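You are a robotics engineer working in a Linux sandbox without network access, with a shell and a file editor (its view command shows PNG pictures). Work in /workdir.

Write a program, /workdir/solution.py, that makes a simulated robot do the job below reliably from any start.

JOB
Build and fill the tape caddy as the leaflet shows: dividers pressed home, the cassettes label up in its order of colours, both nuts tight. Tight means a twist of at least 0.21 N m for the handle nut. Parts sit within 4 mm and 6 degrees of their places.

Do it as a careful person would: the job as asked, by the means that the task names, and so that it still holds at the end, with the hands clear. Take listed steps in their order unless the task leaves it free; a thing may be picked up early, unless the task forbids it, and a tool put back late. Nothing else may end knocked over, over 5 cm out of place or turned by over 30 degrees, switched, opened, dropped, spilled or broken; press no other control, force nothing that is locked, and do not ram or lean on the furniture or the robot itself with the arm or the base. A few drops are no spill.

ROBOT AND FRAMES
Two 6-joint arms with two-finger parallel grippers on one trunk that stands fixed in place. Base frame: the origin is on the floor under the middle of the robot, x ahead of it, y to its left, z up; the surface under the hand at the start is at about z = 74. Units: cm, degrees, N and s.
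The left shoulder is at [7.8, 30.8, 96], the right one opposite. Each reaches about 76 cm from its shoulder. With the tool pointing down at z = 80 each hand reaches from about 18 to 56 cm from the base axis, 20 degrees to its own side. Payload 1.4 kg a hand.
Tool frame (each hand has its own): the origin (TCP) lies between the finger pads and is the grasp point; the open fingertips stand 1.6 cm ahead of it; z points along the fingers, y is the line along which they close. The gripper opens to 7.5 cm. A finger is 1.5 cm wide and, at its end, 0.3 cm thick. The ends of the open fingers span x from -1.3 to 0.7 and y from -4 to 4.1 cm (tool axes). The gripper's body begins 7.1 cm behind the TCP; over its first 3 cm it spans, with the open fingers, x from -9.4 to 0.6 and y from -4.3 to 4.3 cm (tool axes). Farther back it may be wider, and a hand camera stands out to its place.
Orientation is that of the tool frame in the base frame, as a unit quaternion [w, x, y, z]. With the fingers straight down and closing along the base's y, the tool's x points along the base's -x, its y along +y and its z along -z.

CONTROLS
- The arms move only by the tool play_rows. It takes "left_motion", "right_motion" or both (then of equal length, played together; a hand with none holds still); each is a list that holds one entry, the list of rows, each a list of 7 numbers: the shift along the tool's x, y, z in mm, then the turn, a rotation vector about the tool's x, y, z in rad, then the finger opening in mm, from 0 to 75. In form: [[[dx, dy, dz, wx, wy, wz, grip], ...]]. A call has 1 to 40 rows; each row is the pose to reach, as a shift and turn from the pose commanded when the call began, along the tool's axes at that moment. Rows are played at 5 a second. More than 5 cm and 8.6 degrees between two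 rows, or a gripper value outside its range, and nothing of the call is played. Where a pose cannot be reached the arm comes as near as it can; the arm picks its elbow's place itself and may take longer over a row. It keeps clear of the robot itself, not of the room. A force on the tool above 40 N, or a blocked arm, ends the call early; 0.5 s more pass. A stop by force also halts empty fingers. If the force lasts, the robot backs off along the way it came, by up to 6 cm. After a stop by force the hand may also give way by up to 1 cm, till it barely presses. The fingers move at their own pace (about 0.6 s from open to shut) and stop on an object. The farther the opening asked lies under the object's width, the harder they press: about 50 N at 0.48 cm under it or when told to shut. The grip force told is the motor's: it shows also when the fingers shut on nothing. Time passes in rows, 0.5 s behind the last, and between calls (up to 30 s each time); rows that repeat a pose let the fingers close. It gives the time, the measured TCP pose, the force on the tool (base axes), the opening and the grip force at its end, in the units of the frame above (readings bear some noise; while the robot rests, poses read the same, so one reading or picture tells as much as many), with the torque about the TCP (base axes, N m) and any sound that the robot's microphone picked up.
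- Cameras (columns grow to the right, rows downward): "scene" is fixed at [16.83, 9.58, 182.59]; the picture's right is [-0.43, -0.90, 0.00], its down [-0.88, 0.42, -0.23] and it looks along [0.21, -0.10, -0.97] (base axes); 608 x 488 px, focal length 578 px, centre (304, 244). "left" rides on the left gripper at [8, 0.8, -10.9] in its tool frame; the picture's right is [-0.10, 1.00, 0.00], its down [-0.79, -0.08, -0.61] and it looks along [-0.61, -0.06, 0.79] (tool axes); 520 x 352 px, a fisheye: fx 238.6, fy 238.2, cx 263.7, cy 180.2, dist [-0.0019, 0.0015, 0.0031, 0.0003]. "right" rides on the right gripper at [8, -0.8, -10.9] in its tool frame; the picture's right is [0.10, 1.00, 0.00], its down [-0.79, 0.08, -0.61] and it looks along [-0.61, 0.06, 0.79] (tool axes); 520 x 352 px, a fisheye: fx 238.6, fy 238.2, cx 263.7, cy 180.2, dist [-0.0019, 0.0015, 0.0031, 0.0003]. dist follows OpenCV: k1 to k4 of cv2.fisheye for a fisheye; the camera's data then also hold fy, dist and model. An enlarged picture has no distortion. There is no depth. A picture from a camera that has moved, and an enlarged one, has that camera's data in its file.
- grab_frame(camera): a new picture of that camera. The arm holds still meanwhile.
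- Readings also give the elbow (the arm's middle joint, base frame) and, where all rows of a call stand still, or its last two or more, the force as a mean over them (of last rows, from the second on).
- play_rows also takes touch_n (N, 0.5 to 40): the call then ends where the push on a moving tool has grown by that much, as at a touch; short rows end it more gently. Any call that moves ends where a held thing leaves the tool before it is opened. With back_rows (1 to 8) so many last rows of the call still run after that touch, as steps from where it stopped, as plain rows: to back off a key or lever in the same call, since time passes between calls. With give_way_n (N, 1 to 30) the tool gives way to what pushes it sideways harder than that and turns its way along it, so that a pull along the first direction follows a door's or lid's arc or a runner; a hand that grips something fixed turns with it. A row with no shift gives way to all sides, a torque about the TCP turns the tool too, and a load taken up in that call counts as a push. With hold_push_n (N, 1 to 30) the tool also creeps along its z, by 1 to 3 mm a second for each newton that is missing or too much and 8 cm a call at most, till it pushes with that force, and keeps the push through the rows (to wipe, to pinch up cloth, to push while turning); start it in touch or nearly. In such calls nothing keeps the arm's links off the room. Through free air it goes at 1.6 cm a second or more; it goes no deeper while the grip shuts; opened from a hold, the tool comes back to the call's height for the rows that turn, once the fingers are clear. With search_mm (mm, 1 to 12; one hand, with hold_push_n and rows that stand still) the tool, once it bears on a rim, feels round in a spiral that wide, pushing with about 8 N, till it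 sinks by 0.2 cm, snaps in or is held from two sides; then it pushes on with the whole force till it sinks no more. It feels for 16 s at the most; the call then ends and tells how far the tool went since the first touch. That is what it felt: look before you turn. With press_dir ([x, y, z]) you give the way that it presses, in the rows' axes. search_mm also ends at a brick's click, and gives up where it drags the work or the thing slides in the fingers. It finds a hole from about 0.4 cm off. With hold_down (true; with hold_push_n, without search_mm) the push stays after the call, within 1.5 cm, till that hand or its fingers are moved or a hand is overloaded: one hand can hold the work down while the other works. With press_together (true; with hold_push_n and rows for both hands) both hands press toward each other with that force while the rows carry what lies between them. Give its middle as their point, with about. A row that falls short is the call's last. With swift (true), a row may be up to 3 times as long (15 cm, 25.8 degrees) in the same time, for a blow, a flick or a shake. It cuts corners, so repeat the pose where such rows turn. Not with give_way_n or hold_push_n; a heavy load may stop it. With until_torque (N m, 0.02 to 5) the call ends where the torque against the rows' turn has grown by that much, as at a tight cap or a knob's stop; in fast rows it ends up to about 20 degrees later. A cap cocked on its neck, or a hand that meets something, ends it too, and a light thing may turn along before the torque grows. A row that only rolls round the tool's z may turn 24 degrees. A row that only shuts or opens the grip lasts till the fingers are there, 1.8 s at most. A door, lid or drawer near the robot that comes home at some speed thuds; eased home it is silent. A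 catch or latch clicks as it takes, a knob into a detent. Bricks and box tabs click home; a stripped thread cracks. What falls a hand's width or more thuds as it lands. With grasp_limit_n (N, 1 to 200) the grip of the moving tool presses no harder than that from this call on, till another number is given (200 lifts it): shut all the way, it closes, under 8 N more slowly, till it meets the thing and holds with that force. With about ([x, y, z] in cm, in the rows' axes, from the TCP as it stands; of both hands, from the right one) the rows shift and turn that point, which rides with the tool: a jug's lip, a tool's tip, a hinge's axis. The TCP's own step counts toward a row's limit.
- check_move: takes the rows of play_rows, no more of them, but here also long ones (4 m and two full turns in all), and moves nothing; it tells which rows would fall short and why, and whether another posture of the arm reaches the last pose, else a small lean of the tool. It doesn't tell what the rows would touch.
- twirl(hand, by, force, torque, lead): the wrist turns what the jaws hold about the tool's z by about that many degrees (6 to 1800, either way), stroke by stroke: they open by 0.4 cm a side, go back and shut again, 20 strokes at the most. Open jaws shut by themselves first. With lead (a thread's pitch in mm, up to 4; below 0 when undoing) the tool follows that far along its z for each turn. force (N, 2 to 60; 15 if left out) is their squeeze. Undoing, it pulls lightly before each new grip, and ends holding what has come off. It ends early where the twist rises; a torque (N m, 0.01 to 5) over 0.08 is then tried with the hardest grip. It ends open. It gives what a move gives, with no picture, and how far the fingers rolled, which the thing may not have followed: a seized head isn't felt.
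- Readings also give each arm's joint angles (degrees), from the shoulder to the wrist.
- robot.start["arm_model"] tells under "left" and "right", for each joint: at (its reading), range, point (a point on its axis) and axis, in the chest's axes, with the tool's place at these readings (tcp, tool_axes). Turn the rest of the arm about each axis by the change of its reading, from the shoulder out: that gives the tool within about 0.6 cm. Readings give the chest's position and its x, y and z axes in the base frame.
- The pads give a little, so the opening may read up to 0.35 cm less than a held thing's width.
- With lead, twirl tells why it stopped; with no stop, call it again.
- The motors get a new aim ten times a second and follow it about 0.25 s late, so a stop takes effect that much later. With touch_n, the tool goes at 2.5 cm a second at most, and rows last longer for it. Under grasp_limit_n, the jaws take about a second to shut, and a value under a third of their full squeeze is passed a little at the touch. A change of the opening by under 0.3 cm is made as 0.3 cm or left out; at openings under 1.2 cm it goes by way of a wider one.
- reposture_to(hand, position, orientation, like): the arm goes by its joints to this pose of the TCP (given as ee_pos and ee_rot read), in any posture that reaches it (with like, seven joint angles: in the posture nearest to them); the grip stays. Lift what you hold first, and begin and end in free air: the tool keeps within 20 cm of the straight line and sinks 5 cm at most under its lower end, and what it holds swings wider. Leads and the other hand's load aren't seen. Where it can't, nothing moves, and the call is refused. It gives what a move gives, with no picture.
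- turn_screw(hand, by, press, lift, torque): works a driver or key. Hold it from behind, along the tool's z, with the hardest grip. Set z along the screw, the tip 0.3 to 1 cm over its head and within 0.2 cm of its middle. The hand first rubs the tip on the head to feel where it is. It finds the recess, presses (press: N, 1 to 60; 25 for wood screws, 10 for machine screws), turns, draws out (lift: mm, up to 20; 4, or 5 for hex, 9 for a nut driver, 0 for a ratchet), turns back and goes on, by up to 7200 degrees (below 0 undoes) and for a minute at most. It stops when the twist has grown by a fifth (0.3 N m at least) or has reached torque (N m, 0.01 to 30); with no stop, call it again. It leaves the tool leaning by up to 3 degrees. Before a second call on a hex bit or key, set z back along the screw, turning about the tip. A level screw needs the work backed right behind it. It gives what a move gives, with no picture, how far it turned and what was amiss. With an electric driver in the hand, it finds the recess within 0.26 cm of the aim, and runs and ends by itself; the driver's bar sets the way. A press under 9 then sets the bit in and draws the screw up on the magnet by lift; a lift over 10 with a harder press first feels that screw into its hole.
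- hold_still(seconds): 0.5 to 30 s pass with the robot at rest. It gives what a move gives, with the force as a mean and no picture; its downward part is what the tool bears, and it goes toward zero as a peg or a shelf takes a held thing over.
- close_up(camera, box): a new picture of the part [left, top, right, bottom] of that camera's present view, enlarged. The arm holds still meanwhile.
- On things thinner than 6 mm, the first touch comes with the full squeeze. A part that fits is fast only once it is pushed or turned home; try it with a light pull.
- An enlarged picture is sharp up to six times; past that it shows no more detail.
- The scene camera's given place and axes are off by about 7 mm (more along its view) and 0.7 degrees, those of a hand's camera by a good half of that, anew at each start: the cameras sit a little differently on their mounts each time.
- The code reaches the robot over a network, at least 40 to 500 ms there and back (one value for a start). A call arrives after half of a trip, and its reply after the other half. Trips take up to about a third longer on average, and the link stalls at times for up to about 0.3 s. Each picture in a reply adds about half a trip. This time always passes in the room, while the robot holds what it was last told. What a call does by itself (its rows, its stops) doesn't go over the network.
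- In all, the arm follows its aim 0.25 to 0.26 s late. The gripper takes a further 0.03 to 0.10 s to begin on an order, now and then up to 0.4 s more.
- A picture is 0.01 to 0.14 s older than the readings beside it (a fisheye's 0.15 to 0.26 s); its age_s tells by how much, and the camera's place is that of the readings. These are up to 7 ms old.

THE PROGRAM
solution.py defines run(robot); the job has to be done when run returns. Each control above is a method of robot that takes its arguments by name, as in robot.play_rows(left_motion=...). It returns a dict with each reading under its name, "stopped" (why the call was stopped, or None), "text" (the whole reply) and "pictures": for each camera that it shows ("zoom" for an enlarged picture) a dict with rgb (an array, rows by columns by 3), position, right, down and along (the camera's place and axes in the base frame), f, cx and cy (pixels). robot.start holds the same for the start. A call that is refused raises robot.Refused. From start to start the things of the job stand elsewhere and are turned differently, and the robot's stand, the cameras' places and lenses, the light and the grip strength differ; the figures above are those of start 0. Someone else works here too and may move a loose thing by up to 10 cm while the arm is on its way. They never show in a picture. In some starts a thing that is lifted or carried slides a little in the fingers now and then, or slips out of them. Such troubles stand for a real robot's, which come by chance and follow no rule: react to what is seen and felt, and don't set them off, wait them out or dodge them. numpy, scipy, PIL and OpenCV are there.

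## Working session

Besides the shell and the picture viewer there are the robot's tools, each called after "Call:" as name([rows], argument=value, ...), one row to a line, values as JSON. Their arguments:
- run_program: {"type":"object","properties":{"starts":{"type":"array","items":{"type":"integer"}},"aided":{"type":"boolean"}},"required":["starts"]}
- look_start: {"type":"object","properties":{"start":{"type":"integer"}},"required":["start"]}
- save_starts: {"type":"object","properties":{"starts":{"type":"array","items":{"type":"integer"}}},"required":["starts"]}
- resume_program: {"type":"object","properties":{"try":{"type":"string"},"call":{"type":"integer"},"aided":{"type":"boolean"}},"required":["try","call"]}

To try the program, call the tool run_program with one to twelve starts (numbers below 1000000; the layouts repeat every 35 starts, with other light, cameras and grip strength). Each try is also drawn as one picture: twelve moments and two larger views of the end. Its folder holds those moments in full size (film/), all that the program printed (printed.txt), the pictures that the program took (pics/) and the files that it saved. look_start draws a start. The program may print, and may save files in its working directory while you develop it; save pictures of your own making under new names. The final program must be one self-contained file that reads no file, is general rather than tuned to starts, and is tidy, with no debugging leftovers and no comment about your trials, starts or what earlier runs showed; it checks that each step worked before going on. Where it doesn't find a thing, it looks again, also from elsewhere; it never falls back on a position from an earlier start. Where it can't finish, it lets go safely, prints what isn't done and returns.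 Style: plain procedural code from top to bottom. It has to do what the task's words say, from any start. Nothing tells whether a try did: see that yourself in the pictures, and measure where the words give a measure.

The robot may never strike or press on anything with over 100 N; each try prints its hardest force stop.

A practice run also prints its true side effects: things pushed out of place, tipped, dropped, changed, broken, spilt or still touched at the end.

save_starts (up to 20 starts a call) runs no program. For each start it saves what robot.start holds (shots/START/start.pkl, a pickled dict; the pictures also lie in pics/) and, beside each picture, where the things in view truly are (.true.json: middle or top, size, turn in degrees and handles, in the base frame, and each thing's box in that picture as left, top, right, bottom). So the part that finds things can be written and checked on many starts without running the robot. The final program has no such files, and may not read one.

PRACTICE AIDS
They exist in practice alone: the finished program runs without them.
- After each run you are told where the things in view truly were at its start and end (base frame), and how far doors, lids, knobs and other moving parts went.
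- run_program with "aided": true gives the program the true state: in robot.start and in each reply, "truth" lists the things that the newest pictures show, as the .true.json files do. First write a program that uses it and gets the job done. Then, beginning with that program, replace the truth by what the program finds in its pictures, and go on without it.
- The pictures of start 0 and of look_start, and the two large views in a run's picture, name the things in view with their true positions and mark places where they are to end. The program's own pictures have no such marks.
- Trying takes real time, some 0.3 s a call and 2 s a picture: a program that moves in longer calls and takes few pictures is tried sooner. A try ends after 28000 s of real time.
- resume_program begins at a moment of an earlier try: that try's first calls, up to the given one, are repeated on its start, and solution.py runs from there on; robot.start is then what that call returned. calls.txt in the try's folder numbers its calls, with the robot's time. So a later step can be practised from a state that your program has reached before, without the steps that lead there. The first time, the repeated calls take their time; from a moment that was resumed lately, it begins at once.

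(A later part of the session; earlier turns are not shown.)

```bash
cd /workdir && cat src/move.py | sed -n 1,140p; cat ev.sh rng.sh; cat src/devrun.py src/devjob.py src/exp14.py
```

```text
# ---------------------------------------------------------------- moving without touching

ROOM = {"clock": 0.0, "snaps": 0, "unsure": 0.0, "moved": set(), "outline": np.zeros((0, 2))}
LINK = {}


def other(hand):
    return HANDS[hand == "left"]


def blocks_of(name):
    return [(where(name) @ T, half) for T, half in THING[name]["blocks"]]


def obstacles(without=()):
    """Boxes to keep off: the robot's stand, the walls at the table's ends and all things not in a hand."""
    ends = ROOM["outline"][:, 1].min(initial=-55), ROOM["outline"][:, 1].max(initial=58)
    boxes = [(shift([4, 0, 85]), np.array([13.0, 50.0, 8.0]))]
    boxes += [(shift([6, y, 96]), np.full(3, 9.0)) for y in (-30, 30)]
    boxes += [(shift([40, y + 21 * np.sign(y), 100]), np.array([70.0, 20.0, 70.0])) for y in ends]
    if "leaflet" not in THING:
        boxes.append((shift([80, 0, TABLE]), np.array([20.0, 50.0, 28.0])))
    return boxes + [b for name in THING if name not in without and PARENT[name] not in HANDS for b in blocks_of(name)]


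def place_balls(T, balls):
    points = balls[:, :3] @ np.swapaxes(T[..., :3, :3], -1, -2) + T[..., None, :3, 3]
    return np.concatenate([points, np.broadcast_to(balls[:, 3:], points.shape[:-1] + (1,))], -1)


def box_gap(points, T, half):
    d = np.abs((points - T[:3, 3]) @ T[:3, :3]) - half
    return np.linalg.norm(np.maximum(d, 0), axis=-1) + np.minimum(d.max(-1), 0)


def clearance(balls, boxes, limit=3.0):
    """The least distance, up to limit, from balls (..., n, 4) to the table and the boxes."""
    flat = balls.reshape(-1, 4)
    x, y, low, wide = flat[:, 0], flat[:, 1], flat[:, 2] - flat[:, 3] - limit, flat[:, 3] + limit
    gap = np.minimum(low + limit - TABLE, limit)
    if len(flat):
        left, right = (flat[:, :2] - wide[:, None]).min(0), (flat[:, :2] + wide[:, None]).max(0)
        for T, half in boxes:
            reach, c = np.abs(T[:3, :3]) @ half, T[:3, 3]
            if (c[:2] + reach[:2] > left).all() and (c[:2] - reach[:2] < right).all():
                near = np.flatnonzero((low < c[2] + reach[2]) & (np.abs(y - c[1]) < reach[1] + wide))
                near = near[np.abs(x[near] - c[0]) < reach[0] + wide[near]]
                gap[near] = np.minimum(gap[near], box_gap(flat[near, :3], T, half) - flat[near, 3])
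    return gap.reshape(balls.shape[:-1]).min(-1)


def tool_at(hand, q):
    return foot_error(hand) @ forward(hand, q + VALUE[hand + " zero"])[0]


def carried_balls(hand):
    balls = hand_balls(hand, round(max(ARM[hand]["gap"], ARM[hand]["grip"] / 10), 1))
    held = ARM[hand]["held"]
    return balls if held is None else np.vstack([balls, place_balls(VALUE[held], part_balls(THING[held]["kind"]))])


def bulk(hand, q):
    """A whole arm as a few big balls, to keep the two arms apart."""
    side = 0.85 if hand == "left" else -0.85
    tool = [(0, 0, 0, 3.0), (-2, 3, -4, 4.0), (-2, -3, -4, 4.0), (-7, 3, -7, 4.0), (-7, -3, -7, 4.0),
            (-4.4, 0, -12, 4.5), (3, side, -12, 2.5), (8.6, side, -11.8, 2.5)]
    held = ARM[hand]["held"]
    if held is not None:
        tool += [(*p[:3], 1.0) for p in place_balls(VALUE[held], part_balls(THING[held]["kind"]))[::5]]
    return np.concatenate([place_balls(tool_at(hand, q), np.array(tool)), arm_balls(hand, q)], -2)


def arms_gap(mine, theirs):
    d = np.linalg.norm(mine[..., :, None, :3] - theirs[:, :3], axis=-1) - mine[..., :, None, 3] - theirs[:, 3]
    return d.min((-1, -2))


def posture_gaps(hand, q, boxes):
    """Three clearances of an arm with what it carries: from the boxes, from the other arm, and from the space in
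    which a thing could stand while its place is unknown."""
    balls = np.concatenate([place_balls(tool_at(hand, q), carried_balls(hand)), arm_balls(hand, q)[..., :-3, :]], -2)
    theirs = bulk(other(hand), np.array([ARM[other(hand)]["joints"], *ARM[other(hand)]["claims"]])).reshape(-1, 4)
    unsure = [(shift([60, 0, TABLE]), np.array([40.0, 80.0, ROOM["unsure"]]))] if ROOM["unsure"] else []
    return np.stack([clearance(balls, boxes), arms_gap(bulk(hand, q), theirs) - 2.5, clearance(balls, unsure)], -1)


def posture_gap(hand, q, boxes):
    return posture_gaps(hand, q, boxes).min(-1)


def travel(a, b):
    """About how far the gripper moves between two postures, in cm."""
    return np.linalg.norm((b - a) * [50, 50, 38, 25, 22, 12], axis=-1)


def between(a, b, step):
    n = int(travel(a, b) / step) + 1
    return a + np.outer(np.arange(1, n + 1) / n, b - a)


def higher(hand, q, height):
    """A posture higher up, its tool leaning further if the wrist's range asks for it."""
    T = tool_at(hand, q)
    out = unit((T[:3, 3] - ARM[hand]["foot"]) * [1, 1, 0])
    for lean in np.arange(0, 50, 8) * DEG:
        found, room = solve(hand, pose(rot(lean * np.cross(out, UP)) @ T[:3, :3], T[:3, 3] + height * UP))
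        if room > 1:
            return found
    return q + np.array([0, -height / 50, 0, 0, 0, 0])


def roomier(hand, q, boxes):
    """A posture near q from which the way up is freer."""
    steps = np.vstack([0 * UP, RANDOM.normal([0, 0, 0.5], 1.3, (40, 3))])
    near, room = solve(hand, shift(steps) @ tool_at(hand, q))
    gaps = posture_gap(hand, q + np.multiply.outer([0.15, 0.3, 0.5, 0.75, 1], near - q), boxes)
    usable = (room > 0.5) & (gaps.min(0) > gaps[0, 0] - 0.03)
    overhead = posture_gap(hand, solve(hand, up(np.array([[2.0], [5.0], [9.0]])) @ tool_at(hand, near))[0], boxes)
    worth = np.minimum(gaps[-1], overhead.min(0)) - 0.05 * np.linalg.norm(steps, axis=1)
    return near[np.argmax(np.where(usable, worth, -99))]


def awkward(hand, q):
    """Whether postures are near to where the arm flips: the wrist over the arm's foot, or the elbow straight."""
    heading = np.stack([np.cos(q[..., 0]), ARM[hand]["side"] * np.sin(q[..., 0])], -1)
    out = (arm_balls(hand, q)[..., 0, :2] - ARM[hand]["foot"][:2]) * heading
    return (out.sum(-1) < 7) | (q[..., 2] < ARM[hand]["bend"] + 3 * DEG)


def find_route(hand, goal):
    """Corner postures of a clear way to the goal posture, or None. The margin may shrink near both ends."""
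    start, boxes = ARM[hand]["joints"], obstacles()
    ends = posture_gaps(hand, np.array([start, goal]), boxes)[:, None] - 0.15
    low, high = ARM[hand]["range"].T + np.array([[0.05], [-0.05]])

    def clear(corners, margin):
        for step in (6.0, 1.0 if margin > 1 else 0.5):
            q = np.vstack([between(a, b, step) for a, b in zip(corners, corners[1:])])
for d in "$@"; do echo "== $d"; grep -E "SETBACK|BLOCKED|LOST|FAILED|LEFT|CRASH|ODD|ANCHOR|ADRIFT|NO ROUTE|SHIFTED|RELOCATE|confirm|ASIDE|SHUT|not workable|ORDER|STROKE|DRAG|HOOK|FLIP [^d]" runs/$d/log.txt | grep -v "'heard': 'snap'" | sed "s/; the commanded pose is now the measured one//; s/ORDER \['green', 'red', 'blue', 'yellow', 'purple', 'orange', 'black'\]/ORDER ok/" | cut -c1-150; done
#!/bin/bash
# rng.sh run from to [drop] [width]
awk -F'[][ ]' -v a=$2 -v b=$3 '$2>=a && $2<=b' /workdir/runs/$1/log.txt | grep -Ev "${4:-checkpoint}" | cut -c1-${5:-190}


import sys,pickle,time,os,traceback
np.set_printoptions(precision=2,suppress=True,linewidth=200)
DEV=dict(n=0,calls=0,t0=time.time(),clock=0,file=None,rec=[])
def log(*w):
    print('[%d %.0fs %.0f]'%(DEV['calls'],DEV['clock'],time.process_time()),*[('%.3g'%x if isinstance(x,float) else x) for x in w],file=DEV['file'],flush=True)
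def bgr(pic,scale=1): return cv2.resize(np.ascontiguousarray(pic['rgb'][...,::-1]),None,fx=scale,fy=scale,interpolation=cv2.INTER_CUBIC if scale>=1 else cv2.INTER_AREA)
def dots(im,uv,scale=1,col=(0,0,255),r=14):
    for u in uv: cv2.circle(im,(int(((u[0]+.5)*scale-.5)*16),int(((u[1]+.5)*scale-.5)*16)),r,col,-1,cv2.LINE_AA,4)
    return im
def draw(pic,names=None,scale=1,im=None,col=(0,0,255),step=9.0):
    if im is None: im=bgr(pic,scale)
    for n in names or THING:
        T=relative(pic['camera']+' camera',n)[0]
        m=edge_samples(pic,T,THING[n]['shape'],surroundings(pic,[n]),step)
        dots(im,project(pic,apply(T,m['X'])),scale,col)
    return im
def keep(pic,names,tag=''):
    im=draw(pic,names) if names else bgr(pic); cv2.putText(im,'%d %s %s'%(DEV['calls'],pic['camera'],tag),(4,16),0,0.55,(255,0,255),2)
    cv2.imwrite('o%04d.jpg'%DEV['calls'],im,[1,80])
STATE=lambda:(VALUE,BLOCK,PARENT,THING,FILTER,ARM,ROOM,LAST_SEEN)
def dump(pic,names):
    if DEV.get('dump') and len(names)>1: pickle.dump((STATE(),pic,names),open('look%04d.pkl'%DEV['calls'],'wb'))
def checkpoint(tag=''):
    pickle.dump(DEV['rec'],open('rec.pkl','wb'))
    pickle.dump(STATE(),open('state%04d.pkl'%DEV['calls'],'wb')); log('checkpoint',tag)
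def restore(path):
    for d,s in zip(STATE(),pickle.load(open(path,'rb'))): d.clear(); d.update(s)
    DEV['calls']=int(path[-8:-4])
class Spy:
    def __init__(s,robot): s.r=robot; s.start=robot.start; s.Refused=robot.Refused
    def __getattr__(s,name):
        f=getattr(s.r,name)
        def call(**kw):
            r=f(**kw); DEV['calls']+=1; DEV['clock']=r.get('clock',DEV['clock'])
            if 'truth' in r: DEV['truth']=r['truth']
            odd={k:v for k,v in r.items() if not k.startswith(('left_','right_','chest','head pan')) and 'joints allow' not in k and 'cx and cy' not in k and not k.startswith('stopped in') and k not in('clock','pictures','text','truth','taken','stops so far') and v is not None}
            if name=='play_rows':
                h='left' if 'left_motion' in kw else 'right'; row=np.array(kw[h+'_motion'][0][-1]); C=moved(ARM[h]['command'],np.r_[row[:3]/10,row[3:6]])
                DEV['rec'].append((DEV['calls'],h,sys._getframe(2).f_code.co_name,sys._getframe(3).f_code.co_name,C,read_pose(r,h),r.get(h+'_mean force',r[h+'_force']),r[h+'_wrist_torque'],r[h+'_finger_gap']))
            if odd: log(name,'ODD',odd)
            return r
        return call
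def dev_begin(robot):
    DEV['file']=open('log.txt','w'); LINK['robot']=Spy(robot)

def rest_of_job():
    undone = DIVIDERS + UPRIGHTS + list(COLOURS) + ["handle"] + NUTS + ["bottle"]
    for names,seats,height in steps_for(ROOM['order']):
        done=[n for n in names if PARENT.get(n)=='base' and n in THING and not (n in NUTS and VALUE[n][2,3]>14.95)]
        seats=[x for x in seats if not any(abs(VALUE[n][0,3]-x)<1 for n in done)]
        todo=[n for n in names if n not in done]
        if todo and PARENT.get('handle')!='base': draw_base()
        if todo: make_room([name for name in undone if name not in names], height)
        if EARLY: break
        left=do_step(todo,seats)
        undone = [name for name in undone if name in left or name not in names]
        if left: log('LEFT',left); print('LEFT',left); break
    clear_hands()
    checkpoint('end')
def run(robot):
    dev_begin(robot)
    try:
        if RESUME: restore(RESUME); take_in(robot.start) if 'left_ee_pos' in robot.start else 0
        else:
            start_filter(robot.start); ROOM['order']=survey()
            log('ORDER',ROOM['order'],'missing',[n for n in LOOSE if n not in THING]); checkpoint()
        if ROOM['order']: rest_of_job()
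    except Exception: log('CRASH',traceback.format_exc()); print('CRASH'); checkpoint('crash')
RESUME=None
EARLY=False

RESUME='/workdir/runs/029_start2/state1798.pkl'
_do_step=do_step
def topple(name):
    steps=plan_fitting(name,RECESS)
    assert pick(name,*steps[0][:4]); hand=PARENT[name]
    for yaw in (20,0,40,-20,60):
        for sp in range(0,360,10):
            T=shift([45,-25,TABLE+4.6])@spin(yaw*DEG)@pose(rot([35*DEG,0,0]),0*UP)@spin(sp*DEG)@inv(VALUE[name])
            if solve(hand,T)[1]>8 and T[2,2]<-0.7 and go(hand,solve_exactly(hand,T)):
                set_grip(hand,7); rise(hand,5); forget(name); return
def do_step(names,seats):
    if names==['bottle']: topple('bottle')
    return _do_step(names,seats)
```

```bash
cd /workdir && ./ev.sh 036_start41 | cut -c1-200 | head -70; ls runs/036_start41 | grep state
```

```text
== 036_start41
[44 86s 14] ORDER ok missing []
[161 273s 26] play_rows ODD {'stopped': 'stopped in row 4 (right hand): the held thing left the tool'}
[163 275s 26] NO ROUTE right
[163 275s 26] LOST divider 4
[163 275s 26] SETBACK fit
[169 286s 28] confirm divider 4 True
[194 328s 31] play_rows ODD {'stopped': 'stopped in row 5 (right hand): the held thing left the tool'}
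[207 344s 32] LOST divider 4
[207 344s 32] SETBACK fit
[268 466s 63] confirm divider 4 False
[295 529s 73] confirm divider 4 False
[337 601s 97] FAILED divider 4
[396 700s 106] ASIDE [ 0.46 -1.12]
[396 700s 106] BLOCKED divider 3 4.19
[407 710s 107] ASIDE [ 0.24 -0.57]
[407 710s 107] BLOCKED divider 3 3.8
[413 722s 107] BLOCKED divider 3 3.97
[416 727s 108] ASIDE [ 0.86 -0.51]
[416 727s 108] BLOCKED divider 3 4.35
[426 737s 109] ASIDE [ 0.53 -0.33]
[426 737s 109] BLOCKED divider 3 4.36
[429 741s 109] play_rows ODD {'stopped': 'stopped in row 5 (right hand): the force on the tool passed its limit at 42 N (the readings are from after t
[432 746s 109] play_rows ODD {'stopped': 'stopped in row 6 (right hand): the force on the tool passed its limit at 43 N (the readings are from after t
[435 750s 109] play_rows ODD {'stopped': 'stopped in row 7 (right hand): the force on the tool passed its limit at 43 N (the readings are from after t
[438 754s 109] ASIDE [ 0.67 -0.54]
[438 754s 109] BLOCKED divider 3 5.37
[439 755s 109] play_rows ODD {'stopped': 'stopped in row 2 (right hand): the force on the tool passed its limit at 48 N (the readings are from after t
[443 760s 109] play_rows ODD {'stopped': 'stopped in row 7 (right hand): the force on the tool passed its limit at 41 N (the readings are from after t
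[446 764s 109] ASIDE [ 0.7  -0.58]
[446 764s 109] BLOCKED divider 3 5.69
[447 765s 109] play_rows ODD {'stopped': 'stopped in row 3 (right hand): the force on the tool passed its limit at 50 N (the readings are from after t
[451 770s 110] SETBACK fit
[494 834s 115] ASIDE [ 0.3 -1.3]
[494 834s 115] BLOCKED divider 3 4.27
[503 843s 116] ASIDE [ 0.45 -1.83]
[503 843s 116] BLOCKED divider 3 4.44
[505 845s 116] ASIDE [ 0.43 -1.9 ]
[505 845s 116] BLOCKED divider 3 4.44
[507 847s 116] ASIDE [ 0.42 -1.93]
[507 847s 116] BLOCKED divider 3 4.48
[516 853s 118] ASIDE [ 0.51 -1.97]
[516 853s 118] BLOCKED divider 3 4.41
[518 856s 118] ASIDE [ 0.51 -2.03]
[518 856s 118] BLOCKED divider 3 4.49
[520 857s 118] ASIDE [ 0.51 -2.05]
[520 857s 118] BLOCKED divider 3 4.44
[523 862s 118] SETBACK fit
[523 862s 118] ASIDE PLAN divider 3 []
[523 862s 119] ASIDE PLAN divider 3 [('right', 1.4, [34.5, 10.5, 75.9])]
[573 951s 125] BLOCKED divider 3 4.17
[586 968s 127] BLOCKED divider 3 4.27
[592 978s 127] BLOCKED divider 3 4.18
[598 987s 127] BLOCKED divider 3 4.13
[611 1002s 128] BLOCKED divider 3 4.27
[613 1004s 129] ASIDE [-0.17 -1.04]
[613 1004s 129] BLOCKED divider 3 4.65
[615 1007s 129] ASIDE [-0.34 -1.28]
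[615 1007s 129] BLOCKED divider 3 3.74
[618 1012s 129] SETBACK fit
[635 1032s 132] ASIDE [0.93 2.23]
[635 1032s 132] BLOCKED divider 3 4.31
[645 1043s 134] ASIDE [0.62 1.3 ]
[645 1043s 134] BLOCKED divider 3 4.24
[652 1057s 134] BLOCKED divider 3 4.23
[654 1059s 134] ASIDE [0.61 1.87]
[654 1059s 134] BLOCKED divider 3 4.35
[663 1067s 136] ASIDE [0.79 2.37]
[663 1067s 136] BLOCKED divider 3 4.42
[665 1069s 136] ASIDE [0.83 2.39]
state0044.pkl
state0115.pkl
state0337.pkl
state0990.pkl
```

```bash
cd /workdir && ./rng.sh 036_start41 180 232 | head -90; sed -n 140,320p src/move.py
```

```text
[182 309s 30] track right divider 4 share 0.98 151 surprise 3 [-0.07  0.01 -0.   -0.08 -0.07  0.06] 
[184 311s 30] settled 2 0.15 [-1.3  0.4  0.2]
[185 313s 30] gripped divider 4 1.3 1.4
[187 315s 30] track right divider 4 share 0.989 87 surprise 0.453 [-0.   -0.03  0.03 -0.22 -0.04  0.09] 
[189 322s 30] track scene base share 0.885 252 surprise 0.779 [ 0.03 -0.    0.   -0.    0.02  0.06] 
[189 322s 30] track scene handle share 1 70 surprise 0.0961 [ 0.   -0.01 -0.    0.   -0.   -0.05] 
[189 322s 30] track scene bottle share 0.958 24 surprise 0.182 [-0.03 -0.02 -0.04  0.02  0.09  0.  ] 
[189 322s 30] track scene upright 1 share 1 38 surprise 0.0553 [ 0.01 -0.01 -0.02  0.01  0.01 -0.04] 
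[189 322s 30] track scene upright 2 share 0.974 38 surprise 0.0815 [ 0.    0.   -0.01  0.02 -0.03 -0.02] 
[189 322s 30] track scene divider 1 share 1 18 surprise 0.196 [-0.06  0.01  0.03 -0.    0.04 -0.  ] 
[189 322s 30] track scene divider 2 share 1 24 surprise 0.112 [ 0.02 -0.01  0.   -0.05 -0.04 -0.04] 
[189 322s 30] track scene divider 3 share 1 24 surprise 0.111 [-0.04  0.01 -0.02  0.01 -0.03 -0.  ] 
[189 322s 30] track scene divider 5 share 1 24 surprise 0.0616 [-0.   -0.   -0.    0.04 -0.03  0.03] 
[189 322s 30] track scene nut 1 share 1 22 surprise 0.131 [-0.09 -0.11 -0.14  0.03 -0.02  0.  ] 
[191 325s 30] track right divider 4 share 0.979 47 surprise 0.104 [ 0.   -0.01  0.01 -0.05 -0.08  0.03] 
[192 325s 30] track right base share 0.702 319 surprise 0.708 [ 0.   -0.01  0.01 -0.05  0.02  0.09] 
[193 325s 30] track right base share 0.675 123 surprise 0.71 [-0.   -0.01 -0.01  0.03 -0.01 -0.01] 
[193 325s 31] track right divider 4 share 0.972 36 surprise 0.204 [-0.    0.01  0.    0.01  0.    0.09] 
[193 325s 31] sighted right doubt 0.051 [ 0.01 -0.11  4.65 -0.12 -0.31  0.21]
[193 325s 31] settled 0 0.112 [0.03 0.18 0.57]
[194 328s 31] play_rows ODD {'stopped': 'stopped in row 5 (right hand): the held thing left the tool; the commanded pose is now the measured one'}
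[197 330s 31] track right base share 0.569 334 surprise 14.9 [ 0.13  0.07 -0.01  0.   -0.06 -0.28] 
[198 330s 31] track right base share 0.333 162 surprise 4.74 [ 0.02  0.01  0.02 -0.01  0.04 -0.01] 
[198 330s 31] track right divider 4 share 0.027 37 surprise 0.00958 [-0.   -0.   -0.    0.   -0.   -0.01] 
[198 330s 31] sighted right doubt 0.051 [-0.33  0.52  2.26  1.01  1.1  -0.07]
[199 330s 31] track scene base share 0.872 235 surprise 0.454 [0.01 0.   0.01 0.03 0.02 0.02] 
[200 330s 31] track scene base share 0.8 245 surprise 0.795 [0.02 0.   0.02 0.01 0.01 0.01] 
[200 330s 31] track scene divider 4 share 0 18 surprise 0.00223 [ 0.   -0.   -0.   -0.04  0.   -0.  ] 
[200 330s 31] sighted scene doubt 0.051 [-0.34  0.52  2.26  1.    1.1  -0.09]
[202 337s 32] track left base share 0.767 150 surprise 2.31 [-0.13  0.11 -0.06  0.17  0.1  -0.06] 
[203 337s 32] track left base share 0.745 145 surprise 13.3 [-0.02  0.01  0.1   0.08 -0.19  0.02] 
[203 337s 32] track left divider 4 share 0.833 84 surprise 4.72e+03 [ 0.16 -0.53 -1.97 -0.06 -2.2  -0.37] WIDE
[203 337s 32] sighted left doubt 0.056 [-0.3  -0.04  0.3   0.87 -1.1  -0.55]
[207 344s 32] settled 4 0.024 [ 0.  -0.7 -1.2]
[207 344s 32] LOST divider 4
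[207 344s 32] SETBACK fit
[208 344s 32] track scene base share 0.865 178 surprise 0.106 [ 0.    0.   -0.   -0.01  0.01 -0.02] 
[208 344s 32] track scene handle share 1 63 surprise 0.00861 [ 0.    0.    0.    0.   -0.01 -0.  ] 
[208 344s 32] track scene bottle share 0.958 24 surprise 0.192 [-0.02 -0.01 -0.05  0.02  0.09  0.  ] 
[208 344s 32] track scene upright 1 share 1 38 surprise 0.0578 [ 0.01 -0.01 -0.02  0.01 -0.01 -0.03] 
[208 344s 32] track scene upright 2 share 0.974 38 surprise 0.0611 [ 0.    0.01 -0.01  0.02 -0.03 -0.01] 
[208 344s 32] track scene divider 1 share 1 18 surprise 0.144 [-0.06  0.    0.03  0.    0.04 -0.  ] 
[208 344s 32] track scene divider 2 share 1 24 surprise 0.0906 [ 0.02 -0.01  0.   -0.03 -0.04 -0.04] 
[208 344s 32] track scene divider 3 share 1 24 surprise 0.0919 [-0.04  0.01 -0.02  0.01 -0.03 -0.01] 
[208 344s 32] track scene divider 5 share 1 24 surprise 0.0544 [-0.   -0.   -0.    0.04 -0.03  0.03] 
[208 344s 32] track scene nut 1 share 1 22 surprise 0.128 [-0.09 -0.11 -0.15  0.03 -0.02  0.  ] 
[208 344s 32] track scene nut 2 share 1 16 surprise 0.54 [-0.   -0.11 -0.11  0.02 -0.    0.  ] 
[210 348s 33] guesses divider [(1.6, 0.17, [47.2, -1.2, 78.9], 6.0)]
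[210 348s 34] guesses divider []
[211 348s 34] guesses divider [(2.0, 0.23, [46.5, -1.8, 79.6], 6.0), (1.8, 0.2, [48.2, -0.7, 78.1], 6.0)]
[211 348s 34] marks divider 4 [0.25 0.57]
[213 355s 35] guesses divider []
[213 355s 35] guesses divider []
[214 355s 35] guesses divider []
[214 355s 35] guesses divider [(3.3, 0.31, [34.6, -33.0, 77.0], 0.03)]
[215 355s 36] guesses divider []
[215 355s 36] marks divider 4 []
[217 362s 37] guesses divider [(3.8, 0.29, [48.6, -2.1, 75.9], 0.03), (3.1, 0.42, [48.1, -2.1, 78.1], 6.0), (3.1, 0.41, [48.0, -1.9, 78.4], 6.0), (3.1, 0.32, [48.0, -1.6, 78.4], 6.0)]
[217 362s 37] guesses divider []
[218 362s 37] guesses divider [(3.9, 0.29, [48.4, -2.3, 75.9], 0.03), (3.3, 0.39, [48.1, -2.0, 78.1], 6.0), (2.7, 0.26, [49.1, -1.7, 77.0], 0.03), (2.5, 0.39, [48.1, -1.7, 79.5], 6.0)]
[218 362s 37] marks divider 4 [0.39 0.54 0.29 0.6  0.36]
[220 368s 38] guesses divider []
[220 368s 38] guesses divider []
[224 380s 39] guesses divider []
[224 380s 40] guesses divider []
[226 386s 40] guesses divider [(1.8, 0.21, [67.6, 12.0, 75.9], 6.0)]
[226 386s 41] guesses divider [(4.3, 0.36, [79.0, -32.1, 75.9], 0.03), (4.0, 0.36, [77.8, -30.9, 75.9], 0.03), (3.9, 0.35, [80.9, -34.1, 75.9], 0.03)]
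[227 386s 41] guesses divider [(2.6, 0.31, [66.3, 13.3, 76.8], 6.0), (1.8, 0.33, [66.5, 14.4, 76.7], 6.0), (0.9, 0.18, [66.8, 8.8, 76.6], 6.0)]
[227 386s 41] marks divider 4 [0.45 0.47 0.14]
[228 386s 42] guesses divider [(3.6, 0.38, [77.4, -30.3, 76.7], 6.0), (3.2, 0.45, [79.1, -32.7, 76.2], 6.0), (3.2, 0.34, [75.5, -28.3, 77.5], 6.0), (3.0, 0.35, [80.5, -33.6, 76.5], 6.0)]
[228 386s 42] marks divider 4 [0.34 0.52 0.18 0.28 0.14]
[229 386s 42] guesses divider [(3.6, 0.18, [79.8, -31.2, 76.4], 6.0), (3.0, 0.38, [78.4, -31.7, 76.6], 6.0), (3.0, 0.36, [77.3, -30.5, 76.7], 6.0), (2.6, 0.22, [80.8, -33.1, 77.2], 6.0)]
[229 386s 42] marks divider 4 [0.34 0.32 0.3  0.36 0.26]
[231 395s 43] guesses divider []
[231 395s 43] guesses divider []
            q = np.vstack([between(a, b, step) for a, b in zip(corners, corners[1:])])
            gone = travel(np.array([start, goal])[:, None], q)[..., None]
            need = np.maximum(ends + 0.12 * gone, np.minimum(ends + 0.28 * margin * gone, 0)).min(0)
            if (posture_gaps(hand, q, boxes) < np.minimum(need, margin)).any() or awkward(hand, q).any():
                return False
        return True

    for margin, sidestep in ((2.5, False), (1.2, False), (1.2, True), (0.6, False), (0.6, True), (0.25, True)):
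        first, last = [roomier(hand, q, boxes) if sidestep else q for q in (start, goal)]
        lifts = [[higher(hand, q, height) for height in (0, 4, 9, 15, 22)] for q in (first, last)]
        middles = sorted(([a, b] for a in lifts[0] for b in lifts[1]),
                         key=lambda ab: travel(first, ab[0]) + travel(*ab) + travel(ab[1], last))
        for _ in range(100):
            a, b = (lift[RANDOM.integers(5)] for lift in lifts)
            via = (a + b) / 2 + RANDOM.normal([0, -0.2, 0, 0, 0, 0], [0.25, 0.2, 0.3, 0.4, 0.4, 0.4])
            middles.append([a, np.clip(via, low, high), b])
        for middle in middles:
            if clear([start, first, *middle, last, goal], margin):
                return [start, first, *middle, last, goal]
    return None


def take_in(reply):
    for hand in HANDS:
        note_joints(hand, inverse(hand, read_pose(reply, hand))[0])
        ARM[hand]["gap"] = reply[hand + "_finger_gap"]
        ARM[hand]["force"] = np.array(reply.get(hand + "_mean force", reply[hand + "_force"]))
        held = ARM[hand]["held"]
        if held and ARM[hand]["gap"] < THING[held]["width"] - 0.5:
            THING[held].setdefault("fell from", where(held))
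    ROOM["clock"] = reply["clock"]
    ROOM["snaps"] += "snap" in str(reply.get("heard"))
    return reply


def holding(name):
    return name in THING and PARENT[name] in HANDS and "fell from" not in THING[name]


def cut_short(reply):
    return bool(reply["stopped"]) or any("reach" in key for key in reply)


def allowed(hand, T):
    """Poses as they are, or else turned and shifted till the joints stay within their ranges."""
    low, high = ARM[hand]["range"].T + np.array([[0.5], [-0.5]]) * DEG
    low[2] = ARM[hand]["bend"] + 5 * DEG
    T = np.array(T)
    for keep_place in (True, True, False):
        q = inverse(hand, T)[0]
        beyond, within = ((q < low) | (q > high)).any(-1), forward(hand, np.clip(q, low, high))[0]
        T = np.where(beyond[..., None, None], pose(within[..., :3, :3], T[..., :3, 3]) if keep_place else within, T)
    return T


def anchor(hand, T):
    """Set the robot's own command to a known pose: rows count from it, and a call cut short leaves it unknown."""
    x, y, z, w = Rotation.from_matrix(T[:3, :3]).as_quat().tolist()
    ARM[hand].update(command=T, adrift=False)
    try:
        take_in(LINK["robot"].reposture_to(hand=hand, position=T[:3, 3].tolist(), orientation=[w, x, y, z],
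                                           like=np.insert(np.degrees(inverse(hand, T)[0]), 2, 0).tolist()))
    except LINK["robot"].Refused:
        log("ADRIFT", hand)
        ARM[hand]["adrift"] = True


def play(hand, poses, **options):
    """Play commanded poses as rows, in as many calls as it takes. Gives the last reply."""
    a, poses = ARM[hand], list(allowed(hand, poses))
    poses = [T for A, B in zip([a["command"]] + poses, poses) for T in line(A, B, 4.8, 8.2 * DEG)]
    while True:
        rows = []
        for T in poses[:40]:
            d = offset(a["command"], T)
            if np.linalg.norm(d[3:]) > 2.6:
                break
            rows.append([float(x) for x in (*(10 * d[:3]), *d[3:], a["grip"])])
        reply = take_in(LINK["robot"].play_rows(**{hand + "_motion": [rows]}, **options))
        a["command"], poses = poses[len(rows) - 1], poses[len(rows):]
        if cut_short(reply):
            anchor(hand, allowed(hand, read_pose(reply, hand)))
            anchor(other(hand), ARM[other(hand)]["command"])
        if cut_short(reply) or not poses:
            return reply


def rows_through(hand, postures, step):
    """Commanded poses along a fine chain of postures: at most step cm apart, and closer at both ends."""
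    T = np.concatenate([ARM[hand]["command"][None], forward(hand, postures)[0]])
    d = inv(T[:-1]) @ T[1:]
    turn = np.arccos(np.clip((np.trace(d[:, :3, :3], axis1=1, axis2=2) - 1) / 2, -1, 1))
    length = np.r_[0, np.cumsum(np.maximum(np.linalg.norm(d[:, :3, 3], axis=1) / step, turn / (6.5 * DEG)))]
    marks, at = [], 0.0
    while at < length[-1]:
        at += min(1.0, 0.3 + 0.6 * at, 0.25 + 0.4 * (length[-1] - at))
        marks.append(min(np.searchsorted(length, at), len(T) - 1))
    return list(T[marks]) + [T[-1]]


def go(hand, goal, short=0):
    """Move to a posture round whatever is in the way, or to so many cm short of it. Tells whether it got there."""
    a, corners = ARM[hand], find_route(hand, goal)
    if corners is None or a["held"] and not holding(a["held"]):
        log("NO ROUTE", hand)
        return False
    corners = [q for q, before in zip(corners[1:], corners) if travel(q, before) > 0.3][:-1] + [goal]
    chain = np.vstack([between(p, q, 0.25) for p, q in zip([inverse(hand, a["command"])[0]] + corners, corners)])
    chain = chain[:max(len(chain) - 4 * short, 0)]
    if len(chain) and cut_short(play(hand, rows_through(hand, chain, 3.0 if a["held"] else 4.2))):
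        return False
    if a["adrift"] or np.linalg.norm((forward(hand, a["joints"])[0] - a["command"])[:3, 3]) > 0.9:
        log("ANCHOR", hand, (forward(hand, a["joints"])[0] - a["command"])[:3, 3], a["force"])
        anchor(hand, a["command"])
    a["unrest"] = a["unrest"][-30:] + [abs(a["force"][2])]
    return True


def line(A, B, step, turn=4 * DEG):
    d = offset(A, B)
    n = int(max(np.linalg.norm(d[:3]) / step, np.linalg.norm(d[3:]) / turn)) + 1
    return [moved(A, d * k / n) for k in range(1, n + 1)]


def reading_for(hand, T):
    return forward(hand, solve_exactly(hand, T))[0]


def set_grip(hand, cm, **options):
    ARM[hand]["grip"] = float(np.clip(10 * cm, 0, 75))
    return play(hand, [ARM[hand]["command"]] * 3, **options)


PARK = np.radians([-35, -16, 114, 74, 90, 0])


def park(hand):
    return travel(ARM[hand]["joints"], PARK) < 2 or go(hand, PARK)


def reach(hand, goal, also=(), short=0):
    """Go to a posture. The other arm first makes way if it is near that one or those that are to follow."""
    theirs = bulk(other(hand), ARM[other(hand)]["joints"])
    if arms_gap(bulk(hand, np.array([goal, *also])), theirs).min() < 5:
        park(other(hand))
    return go(hand, goal, short) or park(other(hand)) and go(hand, goal, short)


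def nudge(hand, T, step=0.6, gain=1.0):
    """Move the true tool straight to T, keeping the lead that the command has over the arm."""
    goal = moved(ARM[hand]["command"], gain * offset(where(hand), T))
    return play(hand, line(ARM[hand]["command"], goal, step) + [goal])


def follow(hand, poses):
    """Move the true tool through the poses, keeping the lead that the command has in each joint."""
    lead = inverse(hand, ARM[hand]["command"])[0] - ARM[hand]["joints"]
    poses = forward(hand, np.array([solve_exactly(hand, T) for T in poses]) + lead)[0]
    return play(hand, [*poses, poses[-1]])


def lag(hand):
    """How far the tool stands above its command; it grows with what the tool presses on."""
    return forward(hand, ARM[hand]["joints"])[0][2, 3] - ARM[hand]["command"][2, 3]


def rise(hand, height):
    """Lift the tool straight up, as far as the arm allows."""
    T = where(hand)
    heights = np.linspace(0, height, 12)
    room = solve(hand, shift(np.outer(heights, UP)) @ T)[1]
    top = heights[max(np.argmax(np.r_[room[1:], -1] < 0.5), 1)]
    start = ARM[hand]["command"]
    low, high = (reading_for(hand, shift(h * UP) @ T) for h in (min(top, 1.0), top))
    return play(hand, line(start, low, 0.5) + line(low, high, 1.2) + [high])
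```

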